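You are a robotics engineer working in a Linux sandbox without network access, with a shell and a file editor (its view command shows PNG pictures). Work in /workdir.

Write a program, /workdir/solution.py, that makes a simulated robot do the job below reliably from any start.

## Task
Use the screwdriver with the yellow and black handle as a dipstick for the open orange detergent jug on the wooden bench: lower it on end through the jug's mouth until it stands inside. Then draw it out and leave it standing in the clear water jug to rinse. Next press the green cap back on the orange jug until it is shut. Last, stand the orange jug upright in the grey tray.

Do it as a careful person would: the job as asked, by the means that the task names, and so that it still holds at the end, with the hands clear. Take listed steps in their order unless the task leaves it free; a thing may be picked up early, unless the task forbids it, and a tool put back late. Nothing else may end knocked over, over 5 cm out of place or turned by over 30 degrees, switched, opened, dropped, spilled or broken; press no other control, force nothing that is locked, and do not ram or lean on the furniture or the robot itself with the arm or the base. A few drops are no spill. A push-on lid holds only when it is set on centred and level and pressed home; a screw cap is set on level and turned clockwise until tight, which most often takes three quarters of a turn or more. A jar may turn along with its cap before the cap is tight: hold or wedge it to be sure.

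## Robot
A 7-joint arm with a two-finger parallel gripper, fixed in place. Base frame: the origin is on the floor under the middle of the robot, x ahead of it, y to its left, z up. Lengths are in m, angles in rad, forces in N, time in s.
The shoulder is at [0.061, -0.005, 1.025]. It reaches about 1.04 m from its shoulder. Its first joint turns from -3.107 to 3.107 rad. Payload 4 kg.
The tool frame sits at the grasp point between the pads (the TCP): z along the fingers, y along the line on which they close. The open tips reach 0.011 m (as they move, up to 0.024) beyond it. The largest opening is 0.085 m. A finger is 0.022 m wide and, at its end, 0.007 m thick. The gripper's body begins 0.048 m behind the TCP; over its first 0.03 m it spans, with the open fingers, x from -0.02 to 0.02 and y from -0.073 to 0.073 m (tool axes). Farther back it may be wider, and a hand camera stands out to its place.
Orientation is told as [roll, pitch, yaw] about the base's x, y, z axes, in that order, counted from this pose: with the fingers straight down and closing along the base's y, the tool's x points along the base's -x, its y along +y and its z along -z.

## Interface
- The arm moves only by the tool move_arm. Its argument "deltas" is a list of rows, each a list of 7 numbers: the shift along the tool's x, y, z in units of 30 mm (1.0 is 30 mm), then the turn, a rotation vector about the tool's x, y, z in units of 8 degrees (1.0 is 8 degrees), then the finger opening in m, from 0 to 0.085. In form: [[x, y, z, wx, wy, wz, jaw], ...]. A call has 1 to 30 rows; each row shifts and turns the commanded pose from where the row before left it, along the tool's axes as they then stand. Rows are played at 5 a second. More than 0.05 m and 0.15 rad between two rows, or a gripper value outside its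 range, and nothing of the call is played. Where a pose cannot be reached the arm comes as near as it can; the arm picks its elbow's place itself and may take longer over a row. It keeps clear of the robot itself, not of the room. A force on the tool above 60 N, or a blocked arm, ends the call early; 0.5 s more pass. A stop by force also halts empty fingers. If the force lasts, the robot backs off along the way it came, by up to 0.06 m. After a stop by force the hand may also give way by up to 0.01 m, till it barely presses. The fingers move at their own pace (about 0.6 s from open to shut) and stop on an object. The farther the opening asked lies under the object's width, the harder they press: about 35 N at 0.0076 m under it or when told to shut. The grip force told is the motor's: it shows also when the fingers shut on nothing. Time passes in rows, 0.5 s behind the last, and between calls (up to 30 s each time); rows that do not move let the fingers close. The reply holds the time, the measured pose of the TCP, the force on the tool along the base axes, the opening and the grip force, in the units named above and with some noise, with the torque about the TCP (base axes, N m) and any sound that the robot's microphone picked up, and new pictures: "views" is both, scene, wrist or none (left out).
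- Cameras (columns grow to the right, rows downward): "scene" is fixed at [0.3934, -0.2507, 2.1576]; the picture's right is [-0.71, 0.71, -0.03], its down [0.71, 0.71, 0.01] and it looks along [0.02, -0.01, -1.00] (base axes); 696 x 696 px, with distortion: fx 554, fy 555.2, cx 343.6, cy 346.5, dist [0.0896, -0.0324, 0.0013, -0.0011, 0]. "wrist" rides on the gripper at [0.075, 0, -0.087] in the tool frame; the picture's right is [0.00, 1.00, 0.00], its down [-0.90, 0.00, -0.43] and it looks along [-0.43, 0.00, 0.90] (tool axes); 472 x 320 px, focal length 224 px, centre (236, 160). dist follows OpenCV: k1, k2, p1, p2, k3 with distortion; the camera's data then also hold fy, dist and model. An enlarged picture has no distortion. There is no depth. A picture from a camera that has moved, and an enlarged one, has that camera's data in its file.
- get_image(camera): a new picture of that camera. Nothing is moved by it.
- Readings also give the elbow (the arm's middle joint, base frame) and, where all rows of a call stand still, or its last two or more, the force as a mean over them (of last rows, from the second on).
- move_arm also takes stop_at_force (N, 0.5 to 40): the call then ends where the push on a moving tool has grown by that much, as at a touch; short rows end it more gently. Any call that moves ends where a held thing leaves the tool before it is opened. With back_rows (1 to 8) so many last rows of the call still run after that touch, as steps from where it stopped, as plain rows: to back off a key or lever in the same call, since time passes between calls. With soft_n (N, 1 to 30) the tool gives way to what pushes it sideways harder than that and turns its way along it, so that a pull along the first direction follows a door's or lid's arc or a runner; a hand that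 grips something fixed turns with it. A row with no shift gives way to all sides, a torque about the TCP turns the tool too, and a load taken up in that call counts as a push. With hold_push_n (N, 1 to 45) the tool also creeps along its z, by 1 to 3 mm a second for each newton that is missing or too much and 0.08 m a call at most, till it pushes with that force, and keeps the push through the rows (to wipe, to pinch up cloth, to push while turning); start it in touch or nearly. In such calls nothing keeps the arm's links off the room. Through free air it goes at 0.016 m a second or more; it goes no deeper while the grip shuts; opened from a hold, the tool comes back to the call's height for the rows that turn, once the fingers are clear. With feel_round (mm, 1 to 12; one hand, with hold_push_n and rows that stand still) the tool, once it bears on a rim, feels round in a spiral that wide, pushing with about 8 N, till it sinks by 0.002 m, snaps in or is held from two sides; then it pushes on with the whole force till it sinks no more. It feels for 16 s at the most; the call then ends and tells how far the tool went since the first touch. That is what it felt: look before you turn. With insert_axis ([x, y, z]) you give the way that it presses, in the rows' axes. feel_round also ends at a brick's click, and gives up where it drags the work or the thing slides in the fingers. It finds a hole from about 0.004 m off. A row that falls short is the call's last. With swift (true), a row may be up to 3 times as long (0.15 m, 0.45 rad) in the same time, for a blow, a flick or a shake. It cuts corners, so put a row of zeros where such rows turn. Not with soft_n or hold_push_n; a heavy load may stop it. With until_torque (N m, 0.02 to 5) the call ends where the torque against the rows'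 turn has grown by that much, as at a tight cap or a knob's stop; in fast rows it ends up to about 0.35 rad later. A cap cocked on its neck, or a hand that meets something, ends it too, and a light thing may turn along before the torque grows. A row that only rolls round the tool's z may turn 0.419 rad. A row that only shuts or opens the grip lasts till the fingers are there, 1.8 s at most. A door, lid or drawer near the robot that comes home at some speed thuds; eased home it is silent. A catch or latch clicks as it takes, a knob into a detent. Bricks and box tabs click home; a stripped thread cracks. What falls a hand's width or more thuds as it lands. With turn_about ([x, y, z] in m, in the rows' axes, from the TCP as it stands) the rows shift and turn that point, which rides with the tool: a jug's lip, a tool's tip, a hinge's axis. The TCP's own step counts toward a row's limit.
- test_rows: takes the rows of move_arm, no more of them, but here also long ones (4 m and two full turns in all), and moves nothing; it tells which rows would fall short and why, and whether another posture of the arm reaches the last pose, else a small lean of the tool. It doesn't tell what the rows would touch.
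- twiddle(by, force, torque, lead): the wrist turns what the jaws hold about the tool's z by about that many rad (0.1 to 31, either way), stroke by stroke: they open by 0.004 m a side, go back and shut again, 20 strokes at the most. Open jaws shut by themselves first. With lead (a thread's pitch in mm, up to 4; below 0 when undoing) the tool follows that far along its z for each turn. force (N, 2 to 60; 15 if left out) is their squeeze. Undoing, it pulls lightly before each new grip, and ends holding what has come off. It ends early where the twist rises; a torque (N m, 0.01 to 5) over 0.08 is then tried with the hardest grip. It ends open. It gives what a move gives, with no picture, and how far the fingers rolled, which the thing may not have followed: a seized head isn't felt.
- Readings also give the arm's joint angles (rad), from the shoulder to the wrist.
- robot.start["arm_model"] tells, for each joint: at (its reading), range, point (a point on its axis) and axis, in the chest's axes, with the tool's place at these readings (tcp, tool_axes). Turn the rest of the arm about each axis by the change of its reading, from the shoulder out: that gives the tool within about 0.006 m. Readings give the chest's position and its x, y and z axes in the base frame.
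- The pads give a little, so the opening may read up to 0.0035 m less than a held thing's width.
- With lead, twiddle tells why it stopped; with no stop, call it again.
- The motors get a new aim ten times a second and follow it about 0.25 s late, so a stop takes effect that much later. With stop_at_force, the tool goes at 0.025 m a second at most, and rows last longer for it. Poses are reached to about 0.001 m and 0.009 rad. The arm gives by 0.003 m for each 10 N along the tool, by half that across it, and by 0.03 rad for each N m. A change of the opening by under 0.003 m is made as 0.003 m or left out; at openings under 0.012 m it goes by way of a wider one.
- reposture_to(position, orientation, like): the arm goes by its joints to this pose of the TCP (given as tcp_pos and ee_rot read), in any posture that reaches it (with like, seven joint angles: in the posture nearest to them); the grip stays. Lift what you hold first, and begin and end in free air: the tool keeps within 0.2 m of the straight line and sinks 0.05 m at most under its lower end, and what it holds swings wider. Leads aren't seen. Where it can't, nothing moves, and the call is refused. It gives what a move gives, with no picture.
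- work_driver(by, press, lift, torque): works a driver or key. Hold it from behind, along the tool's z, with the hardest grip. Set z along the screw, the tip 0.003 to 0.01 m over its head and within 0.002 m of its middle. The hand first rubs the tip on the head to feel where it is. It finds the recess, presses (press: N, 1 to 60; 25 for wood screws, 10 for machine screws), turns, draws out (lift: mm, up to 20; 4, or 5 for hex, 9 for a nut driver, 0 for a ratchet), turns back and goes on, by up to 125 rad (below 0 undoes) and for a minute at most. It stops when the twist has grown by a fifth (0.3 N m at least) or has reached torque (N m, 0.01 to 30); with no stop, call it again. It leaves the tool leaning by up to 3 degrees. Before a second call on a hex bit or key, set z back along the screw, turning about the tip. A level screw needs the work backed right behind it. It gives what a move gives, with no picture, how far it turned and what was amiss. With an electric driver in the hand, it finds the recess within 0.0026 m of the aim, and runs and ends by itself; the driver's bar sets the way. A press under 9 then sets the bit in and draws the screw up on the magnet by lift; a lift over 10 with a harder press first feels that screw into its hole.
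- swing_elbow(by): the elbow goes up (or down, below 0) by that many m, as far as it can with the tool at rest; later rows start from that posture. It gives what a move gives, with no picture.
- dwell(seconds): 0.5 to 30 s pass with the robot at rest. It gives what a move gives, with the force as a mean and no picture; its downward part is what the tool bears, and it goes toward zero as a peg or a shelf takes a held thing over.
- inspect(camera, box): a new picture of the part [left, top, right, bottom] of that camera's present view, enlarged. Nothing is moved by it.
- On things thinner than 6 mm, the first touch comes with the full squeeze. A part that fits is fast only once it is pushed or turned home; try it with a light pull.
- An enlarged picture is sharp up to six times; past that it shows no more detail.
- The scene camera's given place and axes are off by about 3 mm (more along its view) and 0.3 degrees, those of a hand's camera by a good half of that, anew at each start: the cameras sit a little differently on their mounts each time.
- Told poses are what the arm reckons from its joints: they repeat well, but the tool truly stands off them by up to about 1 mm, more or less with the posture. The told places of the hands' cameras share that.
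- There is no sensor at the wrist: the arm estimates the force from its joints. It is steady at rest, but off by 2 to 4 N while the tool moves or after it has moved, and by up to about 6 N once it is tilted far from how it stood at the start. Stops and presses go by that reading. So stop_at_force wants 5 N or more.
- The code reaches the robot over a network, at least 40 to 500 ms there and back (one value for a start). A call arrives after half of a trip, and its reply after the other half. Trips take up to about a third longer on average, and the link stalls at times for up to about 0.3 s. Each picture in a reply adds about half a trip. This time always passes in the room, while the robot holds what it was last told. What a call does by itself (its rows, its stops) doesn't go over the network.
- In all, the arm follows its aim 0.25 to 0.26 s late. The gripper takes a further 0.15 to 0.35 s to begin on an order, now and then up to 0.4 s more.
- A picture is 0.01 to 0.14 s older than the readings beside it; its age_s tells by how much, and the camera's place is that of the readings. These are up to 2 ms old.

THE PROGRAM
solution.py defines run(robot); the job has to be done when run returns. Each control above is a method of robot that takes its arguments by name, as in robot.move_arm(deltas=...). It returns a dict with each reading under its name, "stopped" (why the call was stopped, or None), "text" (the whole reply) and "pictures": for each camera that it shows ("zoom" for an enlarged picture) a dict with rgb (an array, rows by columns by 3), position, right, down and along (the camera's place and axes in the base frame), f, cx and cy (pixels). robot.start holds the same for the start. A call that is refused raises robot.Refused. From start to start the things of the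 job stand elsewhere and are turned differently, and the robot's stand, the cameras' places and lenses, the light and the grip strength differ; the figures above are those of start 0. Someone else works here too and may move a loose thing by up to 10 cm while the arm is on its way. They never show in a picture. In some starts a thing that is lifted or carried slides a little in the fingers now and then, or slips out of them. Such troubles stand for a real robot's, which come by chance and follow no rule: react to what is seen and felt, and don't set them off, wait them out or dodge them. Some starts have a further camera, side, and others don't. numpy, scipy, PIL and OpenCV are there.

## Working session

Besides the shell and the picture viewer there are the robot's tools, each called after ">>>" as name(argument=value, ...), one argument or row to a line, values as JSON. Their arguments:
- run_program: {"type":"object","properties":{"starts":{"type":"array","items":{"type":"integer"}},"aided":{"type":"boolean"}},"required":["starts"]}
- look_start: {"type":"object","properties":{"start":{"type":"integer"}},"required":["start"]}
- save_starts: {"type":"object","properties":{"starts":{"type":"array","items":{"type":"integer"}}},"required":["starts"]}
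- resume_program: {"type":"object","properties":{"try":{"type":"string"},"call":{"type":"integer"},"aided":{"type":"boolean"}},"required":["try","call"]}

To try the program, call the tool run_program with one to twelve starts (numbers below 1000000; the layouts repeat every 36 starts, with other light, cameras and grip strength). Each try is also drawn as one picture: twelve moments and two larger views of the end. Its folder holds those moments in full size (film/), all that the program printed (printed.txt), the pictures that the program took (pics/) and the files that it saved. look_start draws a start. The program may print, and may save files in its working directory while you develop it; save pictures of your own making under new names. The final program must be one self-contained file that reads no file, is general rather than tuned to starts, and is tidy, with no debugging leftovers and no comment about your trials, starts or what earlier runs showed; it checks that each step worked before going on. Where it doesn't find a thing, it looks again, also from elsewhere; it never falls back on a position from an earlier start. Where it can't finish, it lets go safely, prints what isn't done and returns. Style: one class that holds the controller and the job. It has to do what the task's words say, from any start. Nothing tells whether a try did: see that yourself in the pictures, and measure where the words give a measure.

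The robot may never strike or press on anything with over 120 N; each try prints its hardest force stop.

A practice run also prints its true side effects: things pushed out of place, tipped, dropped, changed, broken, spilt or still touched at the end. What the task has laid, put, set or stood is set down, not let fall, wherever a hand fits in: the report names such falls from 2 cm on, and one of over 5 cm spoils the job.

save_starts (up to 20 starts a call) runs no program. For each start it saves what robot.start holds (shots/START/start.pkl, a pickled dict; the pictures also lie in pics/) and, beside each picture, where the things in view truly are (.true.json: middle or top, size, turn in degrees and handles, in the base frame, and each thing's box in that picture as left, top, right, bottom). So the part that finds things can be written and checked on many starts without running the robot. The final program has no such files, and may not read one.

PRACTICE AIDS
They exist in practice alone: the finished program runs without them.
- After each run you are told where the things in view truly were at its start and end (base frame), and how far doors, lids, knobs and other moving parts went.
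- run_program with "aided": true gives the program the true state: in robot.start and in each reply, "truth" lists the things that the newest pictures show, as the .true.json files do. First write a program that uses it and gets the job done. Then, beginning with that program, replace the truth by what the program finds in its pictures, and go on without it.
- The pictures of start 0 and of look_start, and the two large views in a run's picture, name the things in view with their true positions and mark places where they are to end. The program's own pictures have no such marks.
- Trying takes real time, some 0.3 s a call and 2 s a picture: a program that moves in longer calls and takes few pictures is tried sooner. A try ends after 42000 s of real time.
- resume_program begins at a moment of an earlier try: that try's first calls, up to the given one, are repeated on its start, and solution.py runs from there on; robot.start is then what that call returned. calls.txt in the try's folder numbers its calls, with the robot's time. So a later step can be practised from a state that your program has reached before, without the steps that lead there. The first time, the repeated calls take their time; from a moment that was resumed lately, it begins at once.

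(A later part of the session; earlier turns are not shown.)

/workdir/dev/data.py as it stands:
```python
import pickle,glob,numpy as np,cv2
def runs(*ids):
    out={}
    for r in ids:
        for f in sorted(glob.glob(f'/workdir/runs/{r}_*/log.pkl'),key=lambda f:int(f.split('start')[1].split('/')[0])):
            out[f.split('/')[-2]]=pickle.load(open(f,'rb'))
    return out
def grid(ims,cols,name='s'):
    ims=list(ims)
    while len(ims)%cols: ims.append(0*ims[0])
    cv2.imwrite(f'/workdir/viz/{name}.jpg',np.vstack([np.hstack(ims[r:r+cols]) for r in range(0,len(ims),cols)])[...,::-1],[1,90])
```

>>> run_program(
  starts=[57,58,59,60,61,62],
  aided=false,
)

```text
start 57: the program ran to its end; ended at 250 s after 125 calls; force stops 0; side effects: none; picture: runs/023_start57/film.png
truly, at the start (base frame, m): flat screwdriver middle [0.405, -0.568, 0.895], turned -65.0 degrees; detergent jug middle [0.526, -0.465, 0.962], turned 127.0 degrees; water jug middle [0.162, -0.711, 0.955], turned -166.0 degrees; odds and ends tray middle [0.748, -0.252, 0.895], turned -64.0 degrees
truly, at the end (base frame, m): flat screwdriver middle [0.173, -0.727, 0.989], turned 73.0 degrees; detergent jug middle [0.744, -0.245, 0.966], turned 116.0 degrees; water jug middle [0.162, -0.711, 0.955], turned -166.0 degrees; odds and ends tray middle [0.748, -0.252, 0.895], turned -64.0 degrees
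truly, parts that move: end caps drawer slides from 0 (shut) to 105 (open) mm: 0 at the start, 0 to 0 on the way, 0 at the end; brass screws drawer slides from 0 (shut) to 105 (open) mm: 0 at the start, 0 to 0 on the way, 0 at the end; sandpaper drawer slides from 0 (shut) to 320 (open) mm: 0 at the start, 0 to 0 on the way, 0 at the end; spacers drawer slides from 0 (shut) to 105 (open) mm: -0 at the start, -0 to -0 on the way, -0 at the end; driver drawer slides from 0 (shut) to 320 (open) mm: 0 at the start, 0 to 0 on the way, 0 at the end; hose washers drawer slides from 0 (shut) to 105 (open) mm: 0 at the start, 0 to 0 on the way, 0 at the end; eye screws drawer slides from 0 (shut) to 105 (open) mm: 0 at the start, 0 to 0 on the way, 0 at the end; bumpers drawer slides from 0 (shut) to 105 (open) mm: -0 at the start, -0 to -0 on the way, -0 at the end

start 58: the program ran to its end; ended at 236 s after 112 calls; force stops 0; side effects: none; picture: runs/023_start58/film.png
truly, at the start (base frame, m): flat screwdriver middle [0.342, -0.534, 0.895], turned -81.0 degrees; detergent jug middle [0.589, -0.391, 0.962], turned -132.0 degrees; water jug middle [0.161, -0.666, 0.955], turned 162.0 degrees; odds and ends tray middle [0.769, -0.179, 0.895], turned -76.0 degrees
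truly, at the end (base frame, m): flat screwdriver middle [0.175, -0.693, 0.988], turned 72.0 degrees; detergent jug middle [0.756, -0.185, 0.966], turned -113.0 degrees; water jug middle [0.161, -0.666, 0.955], turned 162.0 degrees; odds and ends tray middle [0.769, -0.179, 0.895], turned -76.0 degrees
truly, parts that move: sandpaper drawer slides from 0 (shut) to 320 (open) mm: 0 at the start, 0 to 0 on the way, 0 at the end; driver drawer slides from 0 (shut) to 320 (open) mm: 0 at the start, 0 to 0 on the way, 0 at the end; end caps drawer slides from 0 (shut) to 105 (open) mm: 0 at the start, 0 to 0 on the way, 0 at the end; spacers drawer slides from 0 (shut) to 105 (open) mm: -0 at the start, -0 to -0 on the way, -0 at the end; flat washers drawer slides from 0 (shut) to 105 (open) mm: 0 at the start, 0 to 0 on the way, 0 at the end; shelf pins drawer slides from 0 (shut) to 105 (open) mm: 0 at the start, 0 to 0 on the way, 0 at the end; hex nuts drawer slides from 0 (shut) to 105 (open) mm: 0 at the start, 0 to 0 on the way, 0 at the end; tap seals drawer slides from 0 (shut) to 105 (open) mm: 0 at the start, 0 to 0 on the way, 0 at the end

start 59: the program ran to its end; ended at 305 s after 141 calls; force stops 0; side effects: none; picture: runs/023_start59/film.png
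truly, at the start (base frame, m): flat screwdriver middle [0.312, -0.477, 0.895], turned -172.0 degrees; detergent jug middle [0.555, -0.419, 0.962], turned 44.0 degrees; water jug middle [0.127, -0.616, 0.955], turned 57.0 degrees; odds and ends tray middle [0.689, -0.105, 0.895], turned 75.0 degrees; detergent jug cap middle [0.544, -0.234, 0.899], turned 135.0 degrees
truly, at the end (base frame, m): flat screwdriver middle [0.105, -0.653, 0.988], turned 64.0 degrees; detergent jug middle [0.689, -0.096, 0.966], turned 77.0 degrees; water jug middle [0.127, -0.616, 0.955], turned 57.0 degrees; odds and ends tray middle [0.689, -0.105, 0.895], turned 75.0 degrees
truly, parts that move: machine bolts drawer slides from 0 (shut) to 105 (open) mm: 0 at the start, 0 to 0 on the way, 0 at the end; wall plugs drawer slides from 0 (shut) to 105 (open) mm: -0 at the start, -0 to -0 on the way, -0 at the end; hose washers drawer slides from 0 (shut) to 105 (open) mm: 0 at the start, 0 to 0 on the way, 0 at the end; brass screws drawer slides from 0 (shut) to 105 (open) mm: 0 at the start, 0 to 0 on the way, 0 at the end; sandpaper drawer slides from 0 (shut) to 320 (open) mm: 0 at the start, 0 to 0 on the way, 0 at the end; end caps drawer slides from 0 (shut) to 105 (open) mm: 0 at the start, 0 to 0 on the way, 0 at the end; spacers drawer slides from 0 (shut) to 105 (open) mm: -0 at the start, -0 to -0 on the way, -0 at the end; driver drawer slides from 0 (shut) to 320 (open) mm: 0 at the start, 0 to 0 on the way, 0 at the end
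Trouble: the screwdriver slipped from the fingers

start 60: the program ran to its end; ended at 408 s after 172 calls; force stops 0; side effects: none; picture: runs/023_start60/film.png
truly, at the start (base frame, m): flat screwdriver middle [0.313, -0.529, 0.895], turned -180.0 degrees; detergent jug middle [0.512, -0.489, 0.962], turned -41.0 degrees; water jug middle [0.098, -0.728, 0.955], turned 128.0 degrees; odds and ends tray middle [0.712, -0.264, 0.895], turned -155.0 degrees; detergent jug cap middle [0.514, -0.334, 0.899], turned 135.0 degrees
truly, at the end (base frame, m): flat screwdriver middle [0.098, -0.766, 0.988], turned 60.0 degrees; detergent jug middle [0.72, -0.273, 0.966], turned -7.0 degrees; water jug middle [0.098, -0.73, 0.955], turned 126.0 degrees; odds and ends tray middle [0.712, -0.264, 0.895], turned -155.0 degrees
truly, parts that move: sandpaper drawer slides from 0 (shut) to 320 (open) mm: 0 at the start, 0 to 0 on the way, 0 at the end; end caps drawer slides from 0 (shut) to 105 (open) mm: 0 at the start, 0 to 0 on the way, 0 at the end; brass screws drawer slides from 0 (shut) to 105 (open) mm: 0 at the start, 0 to 0 on the way, 0 at the end; driver drawer slides from 0 (shut) to 320 (open) mm: 0 at the start, 0 to 0 on the way, 0 at the end; eye screws drawer slides from 0 (shut) to 105 (open) mm: 0 at the start, 0 to 0 on the way, 0 at the end; shelf pins drawer slides from 0 (shut) to 105 (open) mm: 0 at the start, 0 to 0 on the way, 0 at the end; hose washers drawer slides from 0 (shut) to 105 (open) mm: 0 at the start, 0 to 0 on the way, 0 at the end; wall plugs drawer slides from 0 (shut) to 105 (open) mm: -0 at the start, -0 to -0 on the way, -0 at the end
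Trouble: the screwdriver slipped from the fingers

start 61: the program ran to its end; ended at 300 s after 136 calls; force stops 0; side effects: none; picture: runs/023_start61/film.png
truly, at the start (base frame, m): flat screwdriver middle [0.489, -0.484, 0.895], turned -144.0 degrees; detergent jug middle [0.446, -0.374, 0.962], turned 35.0 degrees; water jug middle [0.152, -0.663, 0.955], turned -56.0 degrees; odds and ends tray middle [0.708, -0.139, 0.895], turned -80.0 degrees
truly, at the end (base frame, m): flat screwdriver middle [0.129, -0.666, 0.989], turned 68.0 degrees; detergent jug middle [0.719, -0.133, 0.966], turned 69.0 degrees; water jug middle [0.152, -0.664, 0.955], turned -56.0 degrees; odds and ends tray middle [0.708, -0.139, 0.895], turned -80.0 degrees
truly, parts that move: end caps drawer slides from 0 (shut) to 105 (open) mm: 0 at the start, 0 to 0 on the way, 0 at the end; brass screws drawer slides from 0 (shut) to 105 (open) mm: 0 at the start, 0 to 0 on the way, 0 at the end; spacers drawer slides from 0 (shut) to 105 (open) mm: -0 at the start, -0 to -0 on the way, -0 at the end; eye screws drawer slides from 0 (shut) to 105 (open) mm: 0 at the start, 0 to 0 on the way, 0 at the end; hose washers drawer slides from 0 (shut) to 105 (open) mm: 0 at the start, 0 to 0 on the way, 0 at the end; driver drawer slides from 0 (shut) to 320 (open) mm: 0 at the start, 0 to 0 on the way, 0 at the end; large plugs drawer slides from 0 (shut) to 105 (open) mm: 0 at the start, 0 to 0 on the way, 0 at the end; fender washers drawer slides from 0 (shut) to 105 (open) mm: 0 at the start, 0 to 0 on the way, 0 at the end

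start 62: the program ran to its end; ended at 286 s after 126 calls; force stops 0; side effects: none; picture: runs/023_start62/film.png
truly, at the start (base frame, m): flat screwdriver middle [0.322, -0.516, 0.895], turned -77.0 degrees; detergent jug middle [0.364, -0.303, 0.962], turned 175.0 degrees; water jug middle [0.11, -0.582, 0.955], turned 93.0 degrees; odds and ends tray middle [0.618, -0.27, 0.895], turned 46.0 degrees; detergent jug cap middle [0.499, -0.209, 0.899], turned 135.0 degrees
truly, at the end (base frame, m): flat screwdriver middle [0.106, -0.622, 0.987], turned 66.0 degrees; detergent jug middle [0.606, -0.261, 0.966], turned -171.0 degrees; water jug middle [0.11, -0.582, 0.955], turned 93.0 degrees; odds and ends tray middle [0.618, -0.27, 0.895], turned 46.0 degrees
truly, parts that move: spacers drawer slides from 0 (shut) to 105 (open) mm: -0 at the start, -0 to -0 on the way, -0 at the end; sandpaper drawer slides from 0 (shut) to 320 (open) mm: 0 at the start, 0 to 0 on the way, 0 at the end; wall plugs drawer slides from 0 (shut) to 105 (open) mm: -0 at the start, -0 to -0 on the way, -0 at the end; hose washers drawer slides from 0 (shut) to 105 (open) mm: 0 at the start, 0 to 0 on the way, 0 at the end; flat washers drawer slides from 0 (shut) to 105 (open) mm: 0 at the start, 0 to 0 on the way, 0 at the end; shelf pins drawer slides from 0 (shut) to 105 (open) mm: 0 at the start, 0 to 0 on the way, 0 at the end; brass screws drawer slides from 0 (shut) to 105 (open) mm: 0 at the start, 0 to 0 on the way, 0 at the end; eye screws drawer slides from 0 (shut) to 105 (open) mm: 0 at the start, 0 to 0 on the way, 0 at the end
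```

```bash
cd /workdir; cmp solution.py dev/sol.py && echo same; ls runs | tail -8; ls runs/023_start60; for k in 57 58 59 60 61 62; do echo "== $k"; cat runs/023_start$k/printed.txt; done
```

```text
same
old09_start10
old09_start11
old09_start12
old09_start13
old09_start14
old09_start7
old09_start8
old09_start9
calls.txt
film
film.png
pics
printed.txt
solution.py
== 57
== 58
== 59
Trouble: the screwdriver slipped from the fingers
== 60
Trouble: the screwdriver slipped from the fingers
== 61
== 62
```

View /workdir/runs/023_start60/film.png

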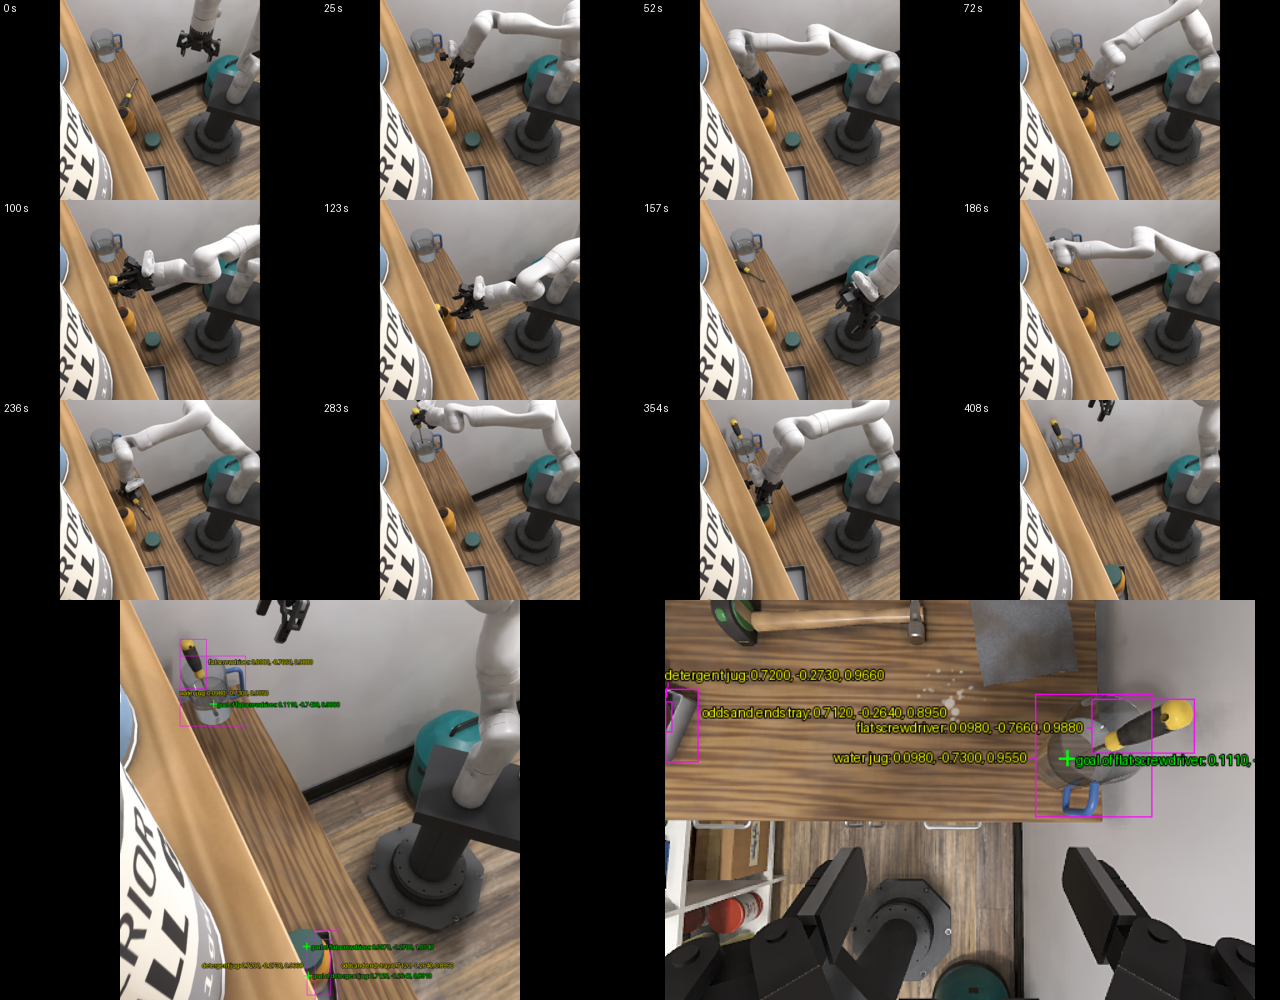

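>>> run_program(
  starts=[63,64,65,66,67,68,69,70,71,72,73,74],
  aided=false,
)

```text
start 63: the program ran to its end; ended at 259 s after 130 calls; force stops 0; side effects: none; picture: runs/024_start63/film.png
truly, at the start (base frame, m): flat screwdriver middle [0.332, -0.568, 0.895], turned 140.0 degrees; detergent jug middle [0.522, -0.441, 0.962], turned -135.0 degrees; water jug middle [0.155, -0.679, 0.955], turned 124.0 degrees; odds and ends tray middle [0.742, -0.15, 0.895], turned -88.0 degrees; detergent jug cap middle [0.46, -0.317, 0.899], turned 135.0 degrees
truly, at the end (base frame, m): flat screwdriver middle [0.158, -0.718, 0.988], turned 74.0 degrees; detergent jug middle [0.734, -0.152, 0.966], turned -110.0 degrees; water jug middle [0.155, -0.68, 0.955], turned 125.0 degrees; odds and ends tray middle [0.742, -0.15, 0.895], turned -88.0 degrees
truly, parts that move: machine bolts drawer slides from 0 (shut) to 105 (open) mm: 0 at the start, 0 to 0 on the way, 0 at the end; wire nuts drawer slides from 0 (shut) to 105 (open) mm: 0 at the start, 0 to 0 on the way, 0 at the end; hex nuts drawer slides from 0 (shut) to 105 (open) mm: 0 at the start, 0 to 0 on the way, 0 at the end; wall plugs drawer slides from 0 (shut) to 105 (open) mm: -0 at the start, -0 to -0 on the way, -0 at the end; hose washers drawer slides from 0 (shut) to 105 (open) mm: 0 at the start, 0 to 0 on the way, 0 at the end; sandpaper drawer slides from 0 (shut) to 320 (open) mm: 0 at the start, 0 to 0 on the way, 0 at the end; end caps drawer slides from 0 (shut) to 105 (open) mm: 0 at the start, 0 to 0 on the way, 0 at the end; brass screws drawer slides from 0 (shut) to 105 (open) mm: 0 at the start, 0 to 0 on the way, 0 at the end

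start 64: the program ran to its end; ended at 214 s after 109 calls; force stops 0; side effects: none; picture: runs/024_start64/film.png
truly, at the start (base frame, m): flat screwdriver middle [0.202, -0.561, 0.895], turned -135.0 degrees; detergent jug middle [0.512, -0.434, 0.962], turned 25.0 degrees; water jug middle [0.063, -0.697, 0.955], turned 140.0 degrees; odds and ends tray middle [0.69, -0.089, 0.895], turned 96.0 degrees
truly, at the end (base frame, m): flat screwdriver middle [0.069, -0.733, 0.988], turned 61.0 degrees; detergent jug middle [0.699, -0.083, 0.966], turned 64.0 degrees; water jug middle [0.064, -0.698, 0.955], turned 138.0 degrees; odds and ends tray middle [0.69, -0.089, 0.895], turned 96.0 degrees
truly, parts that move: cable clips drawer slides from 0 (shut) to 105 (open) mm: -0 at the start, -0 to -0 on the way, -0 at the end; sandpaper drawer slides from 0 (shut) to 320 (open) mm: 0 at the start, 0 to 0 on the way, 0 at the end; end caps drawer slides from 0 (shut) to 105 (open) mm: 0 at the start, 0 to 0 on the way, 0 at the end; spacers drawer slides from 0 (shut) to 105 (open) mm: -0 at the start, -0 to -0 on the way, -0 at the end; large plugs drawer slides from 0 (shut) to 105 (open) mm: 0 at the start, 0 to 0 on the way, 0 at the end; fender washers drawer slides from 0 (shut) to 105 (open) mm: 0 at the start, 0 to 0 on the way, 0 at the end; lock nuts drawer slides from 0 (shut) to 105 (open) mm: 0 at the start, 0 to 0 on the way, 0 at the end; wall plugs drawer slides from 0 (shut) to 105 (open) mm: -0 at the start, -0 to -0 on the way, -0 at the end

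start 65: the program ran to its end; ended at 175 s after 72 calls; force stops 0; side effects: none; picture: runs/024_start65/film.png
truly, at the start (base frame, m): flat screwdriver middle [0.424, -0.287, 0.895], turned -165.0 degrees; detergent jug middle [0.485, -0.46, 0.962], turned -141.0 degrees; water jug middle [0.212, -0.655, 0.955], turned -130.0 degrees; odds and ends tray middle [0.688, -0.077, 0.895], turned 132.0 degrees
truly, at the end (base frame, m): flat screwdriver middle [0.418, -0.376, 0.895], turned 179.0 degrees; detergent jug middle [0.485, -0.46, 0.962], turned -141.0 degrees; water jug middle [0.212, -0.655, 0.955], turned -130.0 degrees; odds and ends tray middle [0.688, -0.077, 0.895], turned 132.0 degrees; detergent jug cap middle [0.611, -0.167, 0.899], turned 135.0 degrees; hammer middle [0.681, -0.478, 0.896], turned -132.0 degrees; end caps drawer middle [0.687, -0.533, 1.084], slid to 0.0 (shut 0.0, open 0.105); hose washer middle [0.669, -0.513, 1.211], turned -139.0 degrees; brass screws drawer middle [0.687, -0.533, 1.154], slid to 0.0 (shut 0.0, open 0.105); spacers drawer middle [0.742, -0.478, 1.084], slid to -0.0 (shut 0.0, open 0.105); wood glue bottle middle [0.608, -0.652, 1.151], turned -137.0 degrees; eye screws drawer middle [0.742, -0.478, 1.154], slid to 0.0 (shut 0.0, open 0.105); hose washers drawer middle [0.687, -0.533, 1.224], slid to 0.0 (shut 0.0, open 0.105); sandpaper drawer middle [0.302, -0.585, 0.75], slid to 0.0 (shut 0.0, open 0.32); dry lube can middle [0.548, -0.705, 1.156], turned -144.0 degrees; large plugs drawer middle [0.797, -0.423, 1.084], slid to 0.0 (shut 0.0, open 0.105)
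truly, parts that move: hex nuts drawer slides from 0 (shut) to 105 (open) mm: 0 at the start, 0 to 0 on the way, 0 at the end; tap seals drawer slides from 0 (shut) to 105 (open) mm: 0 at the start, 0 to 0 on the way, 0 at the end; machine bolts drawer slides from 0 (shut) to 105 (open) mm: 0 at the start, 0 to 0 on the way, 0 at the end; wire nuts drawer slides from 0 (shut) to 105 (open) mm: 0 at the start, 0 to 0 on the way, 0 at the end; flat washers drawer slides from 0 (shut) to 105 (open) mm: 0 at the start, 0 to 0 on the way, 0 at the end; shelf pins drawer slides from 0 (shut) to 105 (open) mm: 0 at the start, 0 to 0 on the way, 0 at the end; bumpers drawer slides from 0 (shut) to 105 (open) mm: -0 at the start, -0 to -0 on the way, -0 at the end; wall plugs drawer slides from 0 (shut) to 105 (open) mm: -0 at the start, -0 to -0 on the way, -0 at the end
Trouble: the screwdriver is not seen where it was
Trouble: no room to take the screwdriver
Trouble: no room to take the screwdriver
Trouble: no room to take the screwdriver
Trouble: no room to take the screwdriver
Trouble: no room to take the screwdriver
Not done: standing the screwdriver in the orange jug
Not done: standing the screwdriver in the water jug
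Not done: pressing the cap shut
Not done: standing the orange jug in the tray

start 66: the program ran to its end; ended at 272 s after 125 calls; force stops 0; side effects: none; picture: runs/024_start66/film.png
truly, at the start (base frame, m): flat screwdriver middle [0.211, -0.624, 0.895], turned -135.0 degrees; detergent jug middle [0.381, -0.519, 0.962], turned -68.0 degrees; water jug middle [0.066, -0.77, 0.955], turned 150.0 degrees; odds and ends tray middle [0.619, -0.233, 0.895], turned -73.0 degrees; detergent jug cap middle [0.465, -0.383, 0.899], turned 135.0 degrees
truly, at the end (base frame, m): flat screwdriver middle [0.073, -0.804, 0.99], turned 61.0 degrees; detergent jug middle [0.623, -0.237, 0.966], turned -67.0 degrees; water jug middle [0.066, -0.77, 0.955], turned 150.0 degrees; odds and ends tray middle [0.619, -0.233, 0.895], turned -73.0 degrees
truly, parts that move: sandpaper drawer slides from 0 (shut) to 320 (open) mm: 0 at the start, 0 to 0 on the way, 0 at the end; end caps drawer slides from 0 (shut) to 105 (open) mm: 0 at the start, 0 to 0 on the way, 0 at the end; brass screws drawer slides from 0 (shut) to 105 (open) mm: 0 at the start, 0 to 0 on the way, 0 at the end; hose washers drawer slides from 0 (shut) to 105 (open) mm: 0 at the start, 0 to 0 on the way, 0 at the end; spacers drawer slides from 0 (shut) to 105 (open) mm: -0 at the start, -0 to -0 on the way, -0 at the end; eye screws drawer slides from 0 (shut) to 105 (open) mm: 0 at the start, 0 to 0 on the way, 0 at the end; wall plugs drawer slides from 0 (shut) to 105 (open) mm: -0 at the start, -0 to -0 on the way, -0 at the end; flat washers drawer slides from 0 (shut) to 105 (open) mm: 0 at the start, 0 to 0 on the way, 0 at the end

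start 67: the program ran to its end; ended at 265 s after 122 calls; force stops 0; side effects: none; picture: runs/024_start67/film.png
truly, at the start (base frame, m): flat screwdriver middle [0.316, -0.507, 0.895], turned -88.0 degrees; detergent jug middle [0.447, -0.383, 0.962], turned -40.0 degrees; water jug middle [0.134, -0.673, 0.955], turned 163.0 degrees; odds and ends tray middle [0.65, -0.115, 0.895], turned 105.0 degrees
truly, at the end (base frame, m): flat screwdriver middle [0.148, -0.7, 0.988], turned 62.0 degrees; detergent jug middle [0.661, -0.118, 0.966], turned -46.0 degrees; water jug middle [0.133, -0.674, 0.955], turned 164.0 degrees; odds and ends tray middle [0.65, -0.115, 0.895], turned 105.0 degrees
truly, parts that move: hex nuts drawer slides from 0 (shut) to 105 (open) mm: 0 at the start, 0 to 0 on the way, 0 at the end; tap seals drawer slides from 0 (shut) to 105 (open) mm: 0 at the start, 0 to 0 on the way, 0 at the end; wall plugs drawer slides from 0 (shut) to 105 (open) mm: -0 at the start, -0 to -0 on the way, -0 at the end; hose washers drawer slides from 0 (shut) to 105 (open) mm: 0 at the start, 0 to 0 on the way, 0 at the end; sandpaper drawer slides from 0 (shut) to 320 (open) mm: 0 at the start, 0 to 0 on the way, 0 at the end; end caps drawer slides from 0 (shut) to 105 (open) mm: 0 at the start, 0 to 0 on the way, 0 at the end; brass screws drawer slides from 0 (shut) to 105 (open) mm: 0 at the start, 0 to 0 on the way, 0 at the end; flat washers drawer slides from 0 (shut) to 105 (open) mm: 0 at the start, 0 to 0 on the way, 0 at the end
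Trouble: the cap does not sit on the neck

start 68: the program ran to its end; ended at 302 s after 135 calls; force stops 0; side effects: none; picture: runs/024_start68/film.png
truly, at the start (base frame, m): flat screwdriver middle [0.279, -0.468, 0.895], turned -116.0 degrees; detergent jug middle [0.427, -0.514, 0.962], turned -127.0 degrees; water jug middle [0.144, -0.619, 0.955], turned -41.0 degrees; odds and ends tray middle [0.745, -0.214, 0.895], turned -137.0 degrees; detergent jug cap middle [0.48, -0.298, 0.899], turned 135.0 degrees
truly, at the end (base frame, m): flat screwdriver middle [0.116, -0.626, 0.988], turned 60.0 degrees; detergent jug middle [0.737, -0.216, 0.966], turned -138.0 degrees; water jug middle [0.144, -0.619, 0.955], turned -40.0 degrees; odds and ends tray middle [0.745, -0.214, 0.895], turned -137.0 degrees
truly, parts that move: hex nuts drawer slides from 0 (shut) to 105 (open) mm: 0 at the start, 0 to 0 on the way, 0 at the end; tap seals drawer slides from 0 (shut) to 105 (open) mm: 0 at the start, 0 to 0 on the way, 0 at the end; machine bolts drawer slides from 0 (shut) to 105 (open) mm: 0 at the start, 0 to 0 on the way, 0 at the end; wire nuts drawer slides from 0 (shut) to 105 (open) mm: 0 at the start, 0 to 0 on the way, 0 at the end; flat washers drawer slides from 0 (shut) to 105 (open) mm: 0 at the start, 0 to 0 on the way, 0 at the end; shelf pins drawer slides from 0 (shut) to 105 (open) mm: 0 at the start, 0 to 0 on the way, 0 at the end; bumpers drawer slides from 0 (shut) to 105 (open) mm: -0 at the start, -0 to -0 on the way, -0 at the end; wall plugs drawer slides from 0 (shut) to 105 (open) mm: -0 at the start, -0 to -0 on the way, -0 at the end
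Trouble: the cap and the orange jug slipped from the fingers

start 69: the program ran to its end; ended at 310 s after 131 calls; force stops 0; side effects: none; picture: runs/024_start69/film.png
truly, at the start (base frame, m): flat screwdriver middle [0.213, -0.472, 0.895], turned 122.0 degrees; detergent jug middle [0.351, -0.391, 0.962], turned -68.0 degrees; water jug middle [0.032, -0.643, 0.955], turned 7.0 degrees; odds and ends tray middle [0.629, -0.208, 0.895], turned -34.0 degrees
truly, at the end (base frame, m): flat screwdriver middle [-0.002, -0.665, 0.988], turned 51.0 degrees; detergent jug middle [0.632, -0.214, 0.966], turned -41.0 degrees; water jug middle [0.032, -0.644, 0.955], turned 7.0 degrees; odds and ends tray middle [0.629, -0.208, 0.895], turned -34.0 degrees
truly, parts that move: wire nuts drawer slides from 0 (shut) to 105 (open) mm: 0 at the start, 0 to 0 on the way, 0 at the end; hex nuts drawer slides from 0 (shut) to 105 (open) mm: -0 at the start, -0 to -0 on the way, -0 at the end; tap seals drawer slides from 0 (shut) to 105 (open) mm: 0 at the start, 0 to 0 on the way, 0 at the end; cable clips drawer slides from 0 (shut) to 105 (open) mm: -0 at the start, -0 to -0 on the way, -0 at the end; bumpers drawer slides from 0 (shut) to 105 (open) mm: -0 at the start, -0 to -0 on the way, -0 at the end; flat washers drawer slides from 0 (shut) to 105 (open) mm: 0 at the start, 0 to 0 on the way, 0 at the end; shelf pins drawer slides from 0 (shut) to 105 (open) mm: 0 at the start, 0 to 0 on the way, 0 at the end; dowels drawer slides from 0 (shut) to 105 (open) mm: 0 at the start, 0 to 0 on the way, 0 at the end

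start 70: the program ran to its end; ended at 342 s after 130 calls; force stops 0; side effects: none; picture: runs/024_start70/film.png
truly, at the start (base frame, m): flat screwdriver middle [0.308, -0.377, 0.895], turned 46.0 degrees; detergent jug middle [0.441, -0.419, 0.962], turned 109.0 degrees; water jug middle [0.237, -0.622, 0.955], turned -52.0 degrees; odds and ends tray middle [0.723, -0.154, 0.895], turned 51.0 degrees; detergent jug cap middle [0.511, -0.2, 0.899], turned 135.0 degrees
truly, at the end (base frame, m): flat screwdriver middle [0.218, -0.627, 0.989], turned 74.0 degrees; detergent jug middle [0.715, -0.141, 0.966], turned 87.0 degrees; water jug middle [0.237, -0.622, 0.955], turned -52.0 degrees; odds and ends tray middle [0.723, -0.154, 0.895], turned 51.0 degrees
truly, parts that move: sandpaper drawer slides from 0 (shut) to 320 (open) mm: 0 at the start, 0 to 0 on the way, 0 at the end; driver drawer slides from 0 (shut) to 320 (open) mm: 0 at the start, 0 to 0 on the way, 0 at the end; end caps drawer slides from 0 (shut) to 105 (open) mm: 0 at the start, 0 to 0 on the way, 0 at the end; wall plugs drawer slides from 0 (shut) to 105 (open) mm: -0 at the start, -0 to -0 on the way, -0 at the end; hose washers drawer slides from 0 (shut) to 105 (open) mm: 0 at the start, 0 to 0 on the way, 0 at the end; brass screws drawer slides from 0 (shut) to 105 (open) mm: 0 at the start, 0 to 0 on the way, 0 at the end; eye screws drawer slides from 0 (shut) to 105 (open) mm: 0 at the start, 0 to 0 on the way, 0 at the end; spacers drawer slides from 0 (shut) to 105 (open) mm: -0 at the start, -0 to -0 on the way, -0 at the end

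start 71: the program ran to its end; ended at 290 s after 117 calls; force stops 0; side effects: none; picture: runs/024_start71/film.png
truly, at the start (base frame, m): flat screwdriver middle [0.341, -0.371, 0.895], turned -114.0 degrees; detergent jug middle [0.434, -0.485, 0.962], turned -104.0 degrees; water jug middle [0.138, -0.664, 0.955], turned -83.0 degrees; odds and ends tray middle [0.707, -0.048, 0.895], turned 92.0 degrees; detergent jug cap middle [0.595, -0.183, 0.899], turned 135.0 degrees
truly, at the end (base frame, m): flat screwdriver middle [0.126, -0.664, 0.989], turned 62.0 degrees; detergent jug middle [0.705, -0.056, 0.966], turned -90.0 degrees; water jug middle [0.138, -0.664, 0.955], turned -83.0 degrees; odds and ends tray middle [0.707, -0.048, 0.895], turned 92.0 degrees
truly, parts that move: sandpaper drawer slides from 0 (shut) to 320 (open) mm: 0 at the start, 0 to 0 on the way, 0 at the end; end caps drawer slides from 0 (shut) to 105 (open) mm: 0 at the start, 0 to 0 on the way, 0 at the end; spacers drawer slides from 0 (shut) to 105 (open) mm: -0 at the start, -0 to -0 on the way, -0 at the end; driver drawer slides from 0 (shut) to 320 (open) mm: 0 at the start, 0 to 0 on the way, 0 at the end; large plugs drawer slides from 0 (shut) to 105 (open) mm: 0 at the start, 0 to 0 on the way, 0 at the end; fender washers drawer slides from 0 (shut) to 105 (open) mm: 0 at the start, 0 to 0 on the way, 0 at the end; cable clips drawer slides from 0 (shut) to 105 (open) mm: -0 at the start, -0 to -0 on the way, -0 at the end; lock nuts drawer slides from 0 (shut) to 105 (open) mm: 0 at the start, 0 to 0 on the way, 0 at the end

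start 72: the program ran to its end; ended at 314 s after 148 calls; force stops 0; side effects: none; picture: runs/024_start72/film.png
truly, at the start (base frame, m): flat screwdriver middle [0.313, -0.471, 0.895], turned 82.0 degrees; detergent jug middle [0.555, -0.378, 0.962], turned 146.0 degrees; water jug middle [0.133, -0.602, 0.955], turned -110.0 degrees; odds and ends tray middle [0.788, -0.132, 0.895], turned 145.0 degrees; tea lights box middle [0.686, 0.23, 1.36], turned -46.0 degrees; detergent jug cap middle [0.573, -0.205, 0.899], turned 135.0 degrees
truly, at the end (base frame, m): flat screwdriver middle [0.13, -0.609, 0.985], turned 65.0 degrees; detergent jug middle [0.784, -0.127, 0.966], turned 144.0 degrees; water jug middle [0.133, -0.602, 0.955], turned -110.0 degrees; odds and ends tray middle [0.788, -0.132, 0.895], turned 145.0 degrees
truly, parts that move: cable clips drawer slides from 0 (shut) to 105 (open) mm: -0 at the start, -0 to -0 on the way, -0 at the end; bumpers drawer slides from 0 (shut) to 105 (open) mm: -0 at the start, -0 to -0 on the way, -0 at the end; sandpaper drawer slides from 0 (shut) to 320 (open) mm: 0 at the start, 0 to 0 on the way, 0 at the end; end caps drawer slides from 0 (shut) to 105 (open) mm: 0 at the start, 0 to 0 on the way, 0 at the end; spacers drawer slides from 0 (shut) to 105 (open) mm: -0 at the start, -0 to -0 on the way, -0 at the end; eye screws drawer slides from 0 (shut) to 105 (open) mm: 0 at the start, 0 to 0 on the way, 0 at the end; driver drawer slides from 0 (shut) to 320 (open) mm: 0 at the start, 0 to 0 on the way, 0 at the end; large plugs drawer slides from 0 (shut) to 105 (open) mm: 0 at the start, 0 to 0 on the way, 0 at the end

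start 73: the program ran to its end; ended at 238 s after 112 calls; force stops 0; side effects: none; picture: runs/024_start73/film.png
truly, at the start (base frame, m): flat screwdriver middle [0.168, -0.503, 0.895], turned -116.0 degrees; detergent jug middle [0.359, -0.505, 0.962], turned 43.0 degrees; water jug middle [0.016, -0.717, 0.955], turned 135.0 degrees; odds and ends tray middle [0.545, -0.173, 0.895], turned -91.0 degrees
truly, at the end (base frame, m): flat screwdriver middle [0.018, -0.753, 0.988], turned 54.0 degrees; detergent jug middle [0.547, -0.163, 0.966], turned 92.0 degrees; water jug middle [0.014, -0.719, 0.955], turned 135.0 degrees; odds and ends tray middle [0.545, -0.173, 0.895], turned -91.0 degrees
truly, parts that move: wire nuts drawer slides from 0 (shut) to 105 (open) mm: 0 at the start, 0 to 0 on the way, 0 at the end; felt pads drawer slides from 0 (shut) to 105 (open) mm: -0 at the start, -0 to -0 on the way, -0 at the end; tap seals drawer slides from 0 (shut) to 105 (open) mm: 0 at the start, 0 to 0 on the way, 0 at the end; cable clips drawer slides from 0 (shut) to 105 (open) mm: -0 at the start, -0 to -0 on the way, -0 at the end; dowels drawer slides from 0 (shut) to 105 (open) mm: 0 at the start, 0 to 0 on the way, 0 at the end; cup hooks drawer slides from 0 (shut) to 105 (open) mm: 0 at the start, 0 to 0 on the way, 0 at the end; bumpers drawer slides from 0 (shut) to 105 (open) mm: -0 at the start, -0 to -0 on the way, -0 at the end; wing nuts drawer slides from 0 (shut) to 105 (open) mm: 0 at the start, 0 to 0 on the way, 0 at the end

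start 74: the program ran to its end; ended at 244 s after 117 calls; force stops 0; side effects: none; picture: runs/024_start74/film.png
truly, at the start (base frame, m): flat screwdriver middle [0.377, -0.545, 0.895], turned -90.0 degrees; detergent jug middle [0.508, -0.344, 0.962], turned -137.0 degrees; water jug middle [0.149, -0.668, 0.955], turned -106.0 degrees; odds and ends tray middle [0.757, -0.192, 0.895], turned -82.0 degrees; detergent jug cap middle [0.564, -0.214, 0.899], turned 135.0 degrees
truly, at the end (base frame, m): flat screwdriver middle [0.146, -0.667, 0.988], turned 73.0 degrees; detergent jug middle [0.742, -0.197, 0.966], turned -118.0 degrees; water jug middle [0.149, -0.668, 0.955], turned -106.0 degrees; odds and ends tray middle [0.757, -0.192, 0.895], turned -82.0 degrees
truly, parts that move: machine bolts drawer slides from 0 (shut) to 105 (open) mm: 0 at the start, 0 to 0 on the way, 0 at the end; wire nuts drawer slides from 0 (shut) to 105 (open) mm: 0 at the start, 0 to 0 on the way, 0 at the end; hex nuts drawer slides from 0 (shut) to 105 (open) mm: 0 at the start, 0 to 0 on the way, 0 at the end; wall plugs drawer slides from 0 (shut) to 105 (open) mm: -0 at the start, -0 to -0 on the way, -0 at the end; hose washers drawer slides from 0 (shut) to 105 (open) mm: 0 at the start, 0 to 0 on the way, 0 at the end; end caps drawer slides from 0 (shut) to 105 (open) mm: 0 at the start, 0 to 0 on the way, 0 at the end; brass screws drawer slides from 0 (shut) to 105 (open) mm: 0 at the start, 0 to 0 on the way, 0 at the end; sandpaper drawer slides from 0 (shut) to 320 (open) mm: 0 at the start, 0 to 0 on the way, 0 at the end
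```

```bash
cd /workdir; cp dev/sol.py dev/sol_v4.py; ls runs/024_start65/pics | head -50; cat dev/rp.py; cat dev/fake.py
```

```text
000_scene.json
000_scene.png
000_wrist.json
000_wrist.png
008_wrist.json
008_wrist.png
010_wrist.json
010_wrist.png
014_wrist.json
014_wrist.png
017_wrist.json
017_wrist.png
021_wrist.json
021_wrist.png
025_wrist.json
025_wrist.png
027_wrist.json
027_wrist.png
031_wrist.json
031_wrist.png
034_wrist.json
034_wrist.png
039_wrist.json
039_wrist.png
042_wrist.json
042_wrist.png
048_wrist.json
048_wrist.png
051_wrist.json
051_wrist.png
056_wrist.json
056_wrist.png
058_wrist.json
058_wrist.png
061_wrist.json
061_wrist.png
064_wrist.json
064_wrist.png
069_wrist.json
069_wrist.png
071_wrist.json
071_wrist.png
074_wrist.json
074_wrist.png
077_wrist.json
077_wrist.png
082_wrist.json
082_wrist.png
084_wrist.json
084_wrist.png
"""replay helpers for logs written by dbg.py"""
import sys,glob,pickle,copy,time,numpy as np,cv2,sol
from sol import *
from data import grid
np.set_printoptions(precision=3,suppress=True,linewidth=220)
class R: Refused=KeyError
def load(run): return pickle.load(open(glob.glob(f'/workdir/runs/{run}/log.pkl')[0],'rb'))
def runs(pat): return sorted((f.split('/')[-2] for f in glob.glob(f'/workdir/runs/{pat}*/log.pkl')),key=lambda k:(k[:3],int(k.split('start')[1])))
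def at(L,i):
    e=L[i]; r=R(); r.start=e['reading']; J=DetergentJob(r)
    for k,v in copy.deepcopy(e['state']).items(): setattr(J,k,v)
    if J.wood is None: J.wood=next(x['state']['wood'] for x in L if x['state']['wood'] is not None)
    return J,J.prepare(e['shot']),e['T']
def overlay(J,v,items,im=None):
    im=(v['rgb'] if im is None else im).copy()
    for n,p,col in items:
        for c,pts in PARTS[n]: cv2.polylines(im,[(cv2.convexHull(J.project(v,place(p,pts)).astype(np.float32))*16).astype(np.int32)],True,col,1,cv2.LINE_AA,4)
    return im
def emap(v,*cs): return np.clip(128+127*np.dstack([v['evidence'][...,CODE[c]] for c in cs]),0,255).astype(np.uint8)
def mm(x): return (np.array(x)*1000).round().astype(int)
def label(im,t):
    im=np.ascontiguousarray(im); cv2.putText(im,t,(4,14),0,.45,(0,0,0),3); cv2.putText(im,t,(4,14),0,.45,(255,255,255),1); return im
if __name__=='__main__':  # rp.py COLS run:i,j,k ...  (belief red, truth green)
    ims=[]
    for a in sys.argv[2:]:
        run,ids=a.split(':'); L=load(run)
        for i in map(int,ids.split(',')):
            J,v,T=at(L,i); S=L[min(i+1,len(L)-1)]['state']
            ims.append(label(overlay(J,v,[(n,p,(255,0,0)) for n,p in {**J.things,**v['held']}.items()]),f'{run} {i} '+L[i]['tag'][-40:]))
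    grid(ims,int(sys.argv[1]))
"""planning test with a kinematic stub and true poses"""
import os,sys,json,time,numpy as np,cam,importlib
sol=importlib.import_module(os.environ.get('SOL','sol')); globals().update(vars(sol)|{'__name__':__name__})
np.set_printoptions(precision=3,suppress=True,linewidth=200)
off=json.load(open('/workdir/dev/off.json'))
LAY=json.load(open('/workdir/dev/layouts.json'))
NAMES={JUG:('detergent jug',.0228),WATER:('water jug',.022),CAP:('detergent jug cap',0),TRAY:('odds and ends tray',0),DRIVER:('flat screwdriver',.104)}
def tpose(T,n):
    k,o=NAMES[n]; t=T[k]; a=np.radians(t['yaw']); p=np.array(t['centre'])-o*heading(a)
    return np.array([p[0],p[1],TOP+PATCH[n][3],a+(np.pi if n==DRIVER else 0),0])
class R:
    Refused=KeyError
class Fake(DetergentJob):
    def __init__(s,i,seed=None):
        r=R(); r.start=cam.start(i); r.start.pop('pictures'); s.first=True; super().__init__(r); s.reading=dict(r.start)
        s.T={n:tpose(LAY[str(i)],n) for n in NAMES}; u,v=off[str(i)]; s.B=np.r_[cam.uv2xy(u,.457+v),TOP,-np.pi/4,0]; s.notes=[]; s.len=0; s.minroom=1; s.carry=0; s.over=0
        if os.environ.get('CAPT'): s.T[CAP]=rested(CAP,s.T[CAP]+(0,0,0,np.random.default_rng(i).uniform(0,7),float(os.environ['CAPT'])))
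        if seed is not None:
            g=np.random.default_rng(seed*100+i); s.bench=s.B
            for _ in range(200):
                n=THINGS[g.integers(5)]; p=s.T[n]+np.r_[heading(g.uniform(0,7))*g.uniform(.04,.1),g.normal()*.3,0]
                b=np.array(BULK[n]); P=place(p,b[:,:3]); L=s.on_bench(P)
                if (L[:,0]-b[:,3]*.8).min()<0 or (L[:,0]+b[:,3]).max()>.29 or (abs(L[:,1])+b[:,3]).max()>.52: continue
                if all((apart(P[:,None],place(s.T[m],np.array(BULK[m])[:,:3]))-b[:,3:]-np.array(BULK[m])[:,3]).min()>.015 for m in THINGS if m!=n): s.T[n]=p; s.notes.append('mv '+n); break
            s.bench=BENCH_SIDE
    def rebase(s):
        if s.first: s.first=False; super().rebase()
    def move(s,*goals,**k):
        for g in goals:
            d=span(s.pose,g); s.len+=d; s.carry+=d*bool(s.held); s.track(g); s.pose=g.copy()
        s.reading.update(tcp_pos=s.pose[:3],elbow=s.arm_at(s.pose[None])[1][0]); return True
    def track(s,g):
        if not s.held: s.since=0; return
        if JUG in s.held: return
        n=int(span(s.pose,g)/.01)+1
        for p in np.linspace(s.pose,g,n+1)[1:]:
            s.since=getattr(s,'since',0)+span(s.pose,g)/n
            load=p[:3]+tool_axes(p)@s.load_balls(s.held)[:,:3].mean(0); x,y,h=s.on_bench(load)
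            s.tr=getattr(s,'tr',[])+[(s.since,x,h,CAP in s.held,s.dipped)]
    def feel(s,goal,force,step=.005):
        if step<.004: s.move(goal+.013*RISE); return False
        return s.move(goal)
    def keep_elbow_up(s): pass
    def play(s,rows,**k): return s.reading
    def grip(s,o):
        s.jaw=o; w=o or (0 if sys._getframe(1).f_code.co_name!='take' else WIDTH[sys._getframe(1).f_locals['names'][0]]); s.reading['grip_width']=w; return w
    def survey(s):
        for p in place(s.bench,SURVEYS[0]): s.travel(tool_for(np.r_[p,s.bench[3],.52],CAMERA))
        if not s.things: s.things=s.T; s.bench=s.B
    def look(s): pass
    def observe(s,n):
        if n==DRIVER and s.things[n][4]<1: s.things[n][4]=0
        if n==CAP and not s.cap_is_up() and CAP not in s.held: s.things[n]=rested(n,s.things[n]); s.things[n][4]=wrap(s.things[n][4])
    def update(s,*a): pass
    def fit_held(s,*a): pass
    def check_jug_follows(s,*a): pass
    def is_below(s,*a): return True
    def plan_lying_grasp(s):
        p=super().plan_lying_grasp()
        if len(p)>2: s.notes.append('shift %.2f t%.1f'%(span(p[1],p[2]),p[1][4]))
        return p
    def route(s,g,skip):
        r=super().route(g,skip)
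        if len(r)>2: s.notes.append('%dvia'%(len(r)-1))
        return r
    def choose(s,paths,costs,skip=(),low=False):
        p=super().choose(paths,costs,skip,low); r=s.sweep(p,skip,low).min()
        if r<.02: s.notes.append('%s %.0f'%(sys._getframe(1).f_code.co_name,r*1000))
        return p
    def press_cap(s): s.reading['ft_force']=[0,0,50]; super().press_cap()
if __name__=='__main__':
  sol.ATTEMPTS=1; Fake.give_up=lambda s:None
  TR=[]; seed=None if sys.argv[1]=='-' else int(sys.argv[1])
  for i in map(int,sys.argv[2:] or range(36)):
    t=time.time(); f=Fake(i,seed); f.run(); TR+=f.tr
    if f.over>.05 or f.steps_left() or os.environ.get('ALL'): print(i,'len %.1f carry %.2f over %.2f'%(f.len,f.carry,f.over),f.notes,'%.0fs'%(time.time()-t))
  TR=np.array(TR,float); r=np.exp(-np.maximum(TR[:,1],0)/(.01+.25*TR[:,2]))
  for nm,m in (('drv',TR[:,4]==0),('drv2',(TR[:,4]==1)&(TR[:,3]==0)),('cap',TR[:,3]==1)):
    e=m&(TR[:,0]<.25); print(nm,'len %.2f'%(m.sum()*.01/36),'risk all %.2f early %.2f'%(r[m].mean(),r[e].mean()),'h early %.3f'%TR[e,2].mean(),'off %.3f'%(TR[m,1]<.02).mean())
```

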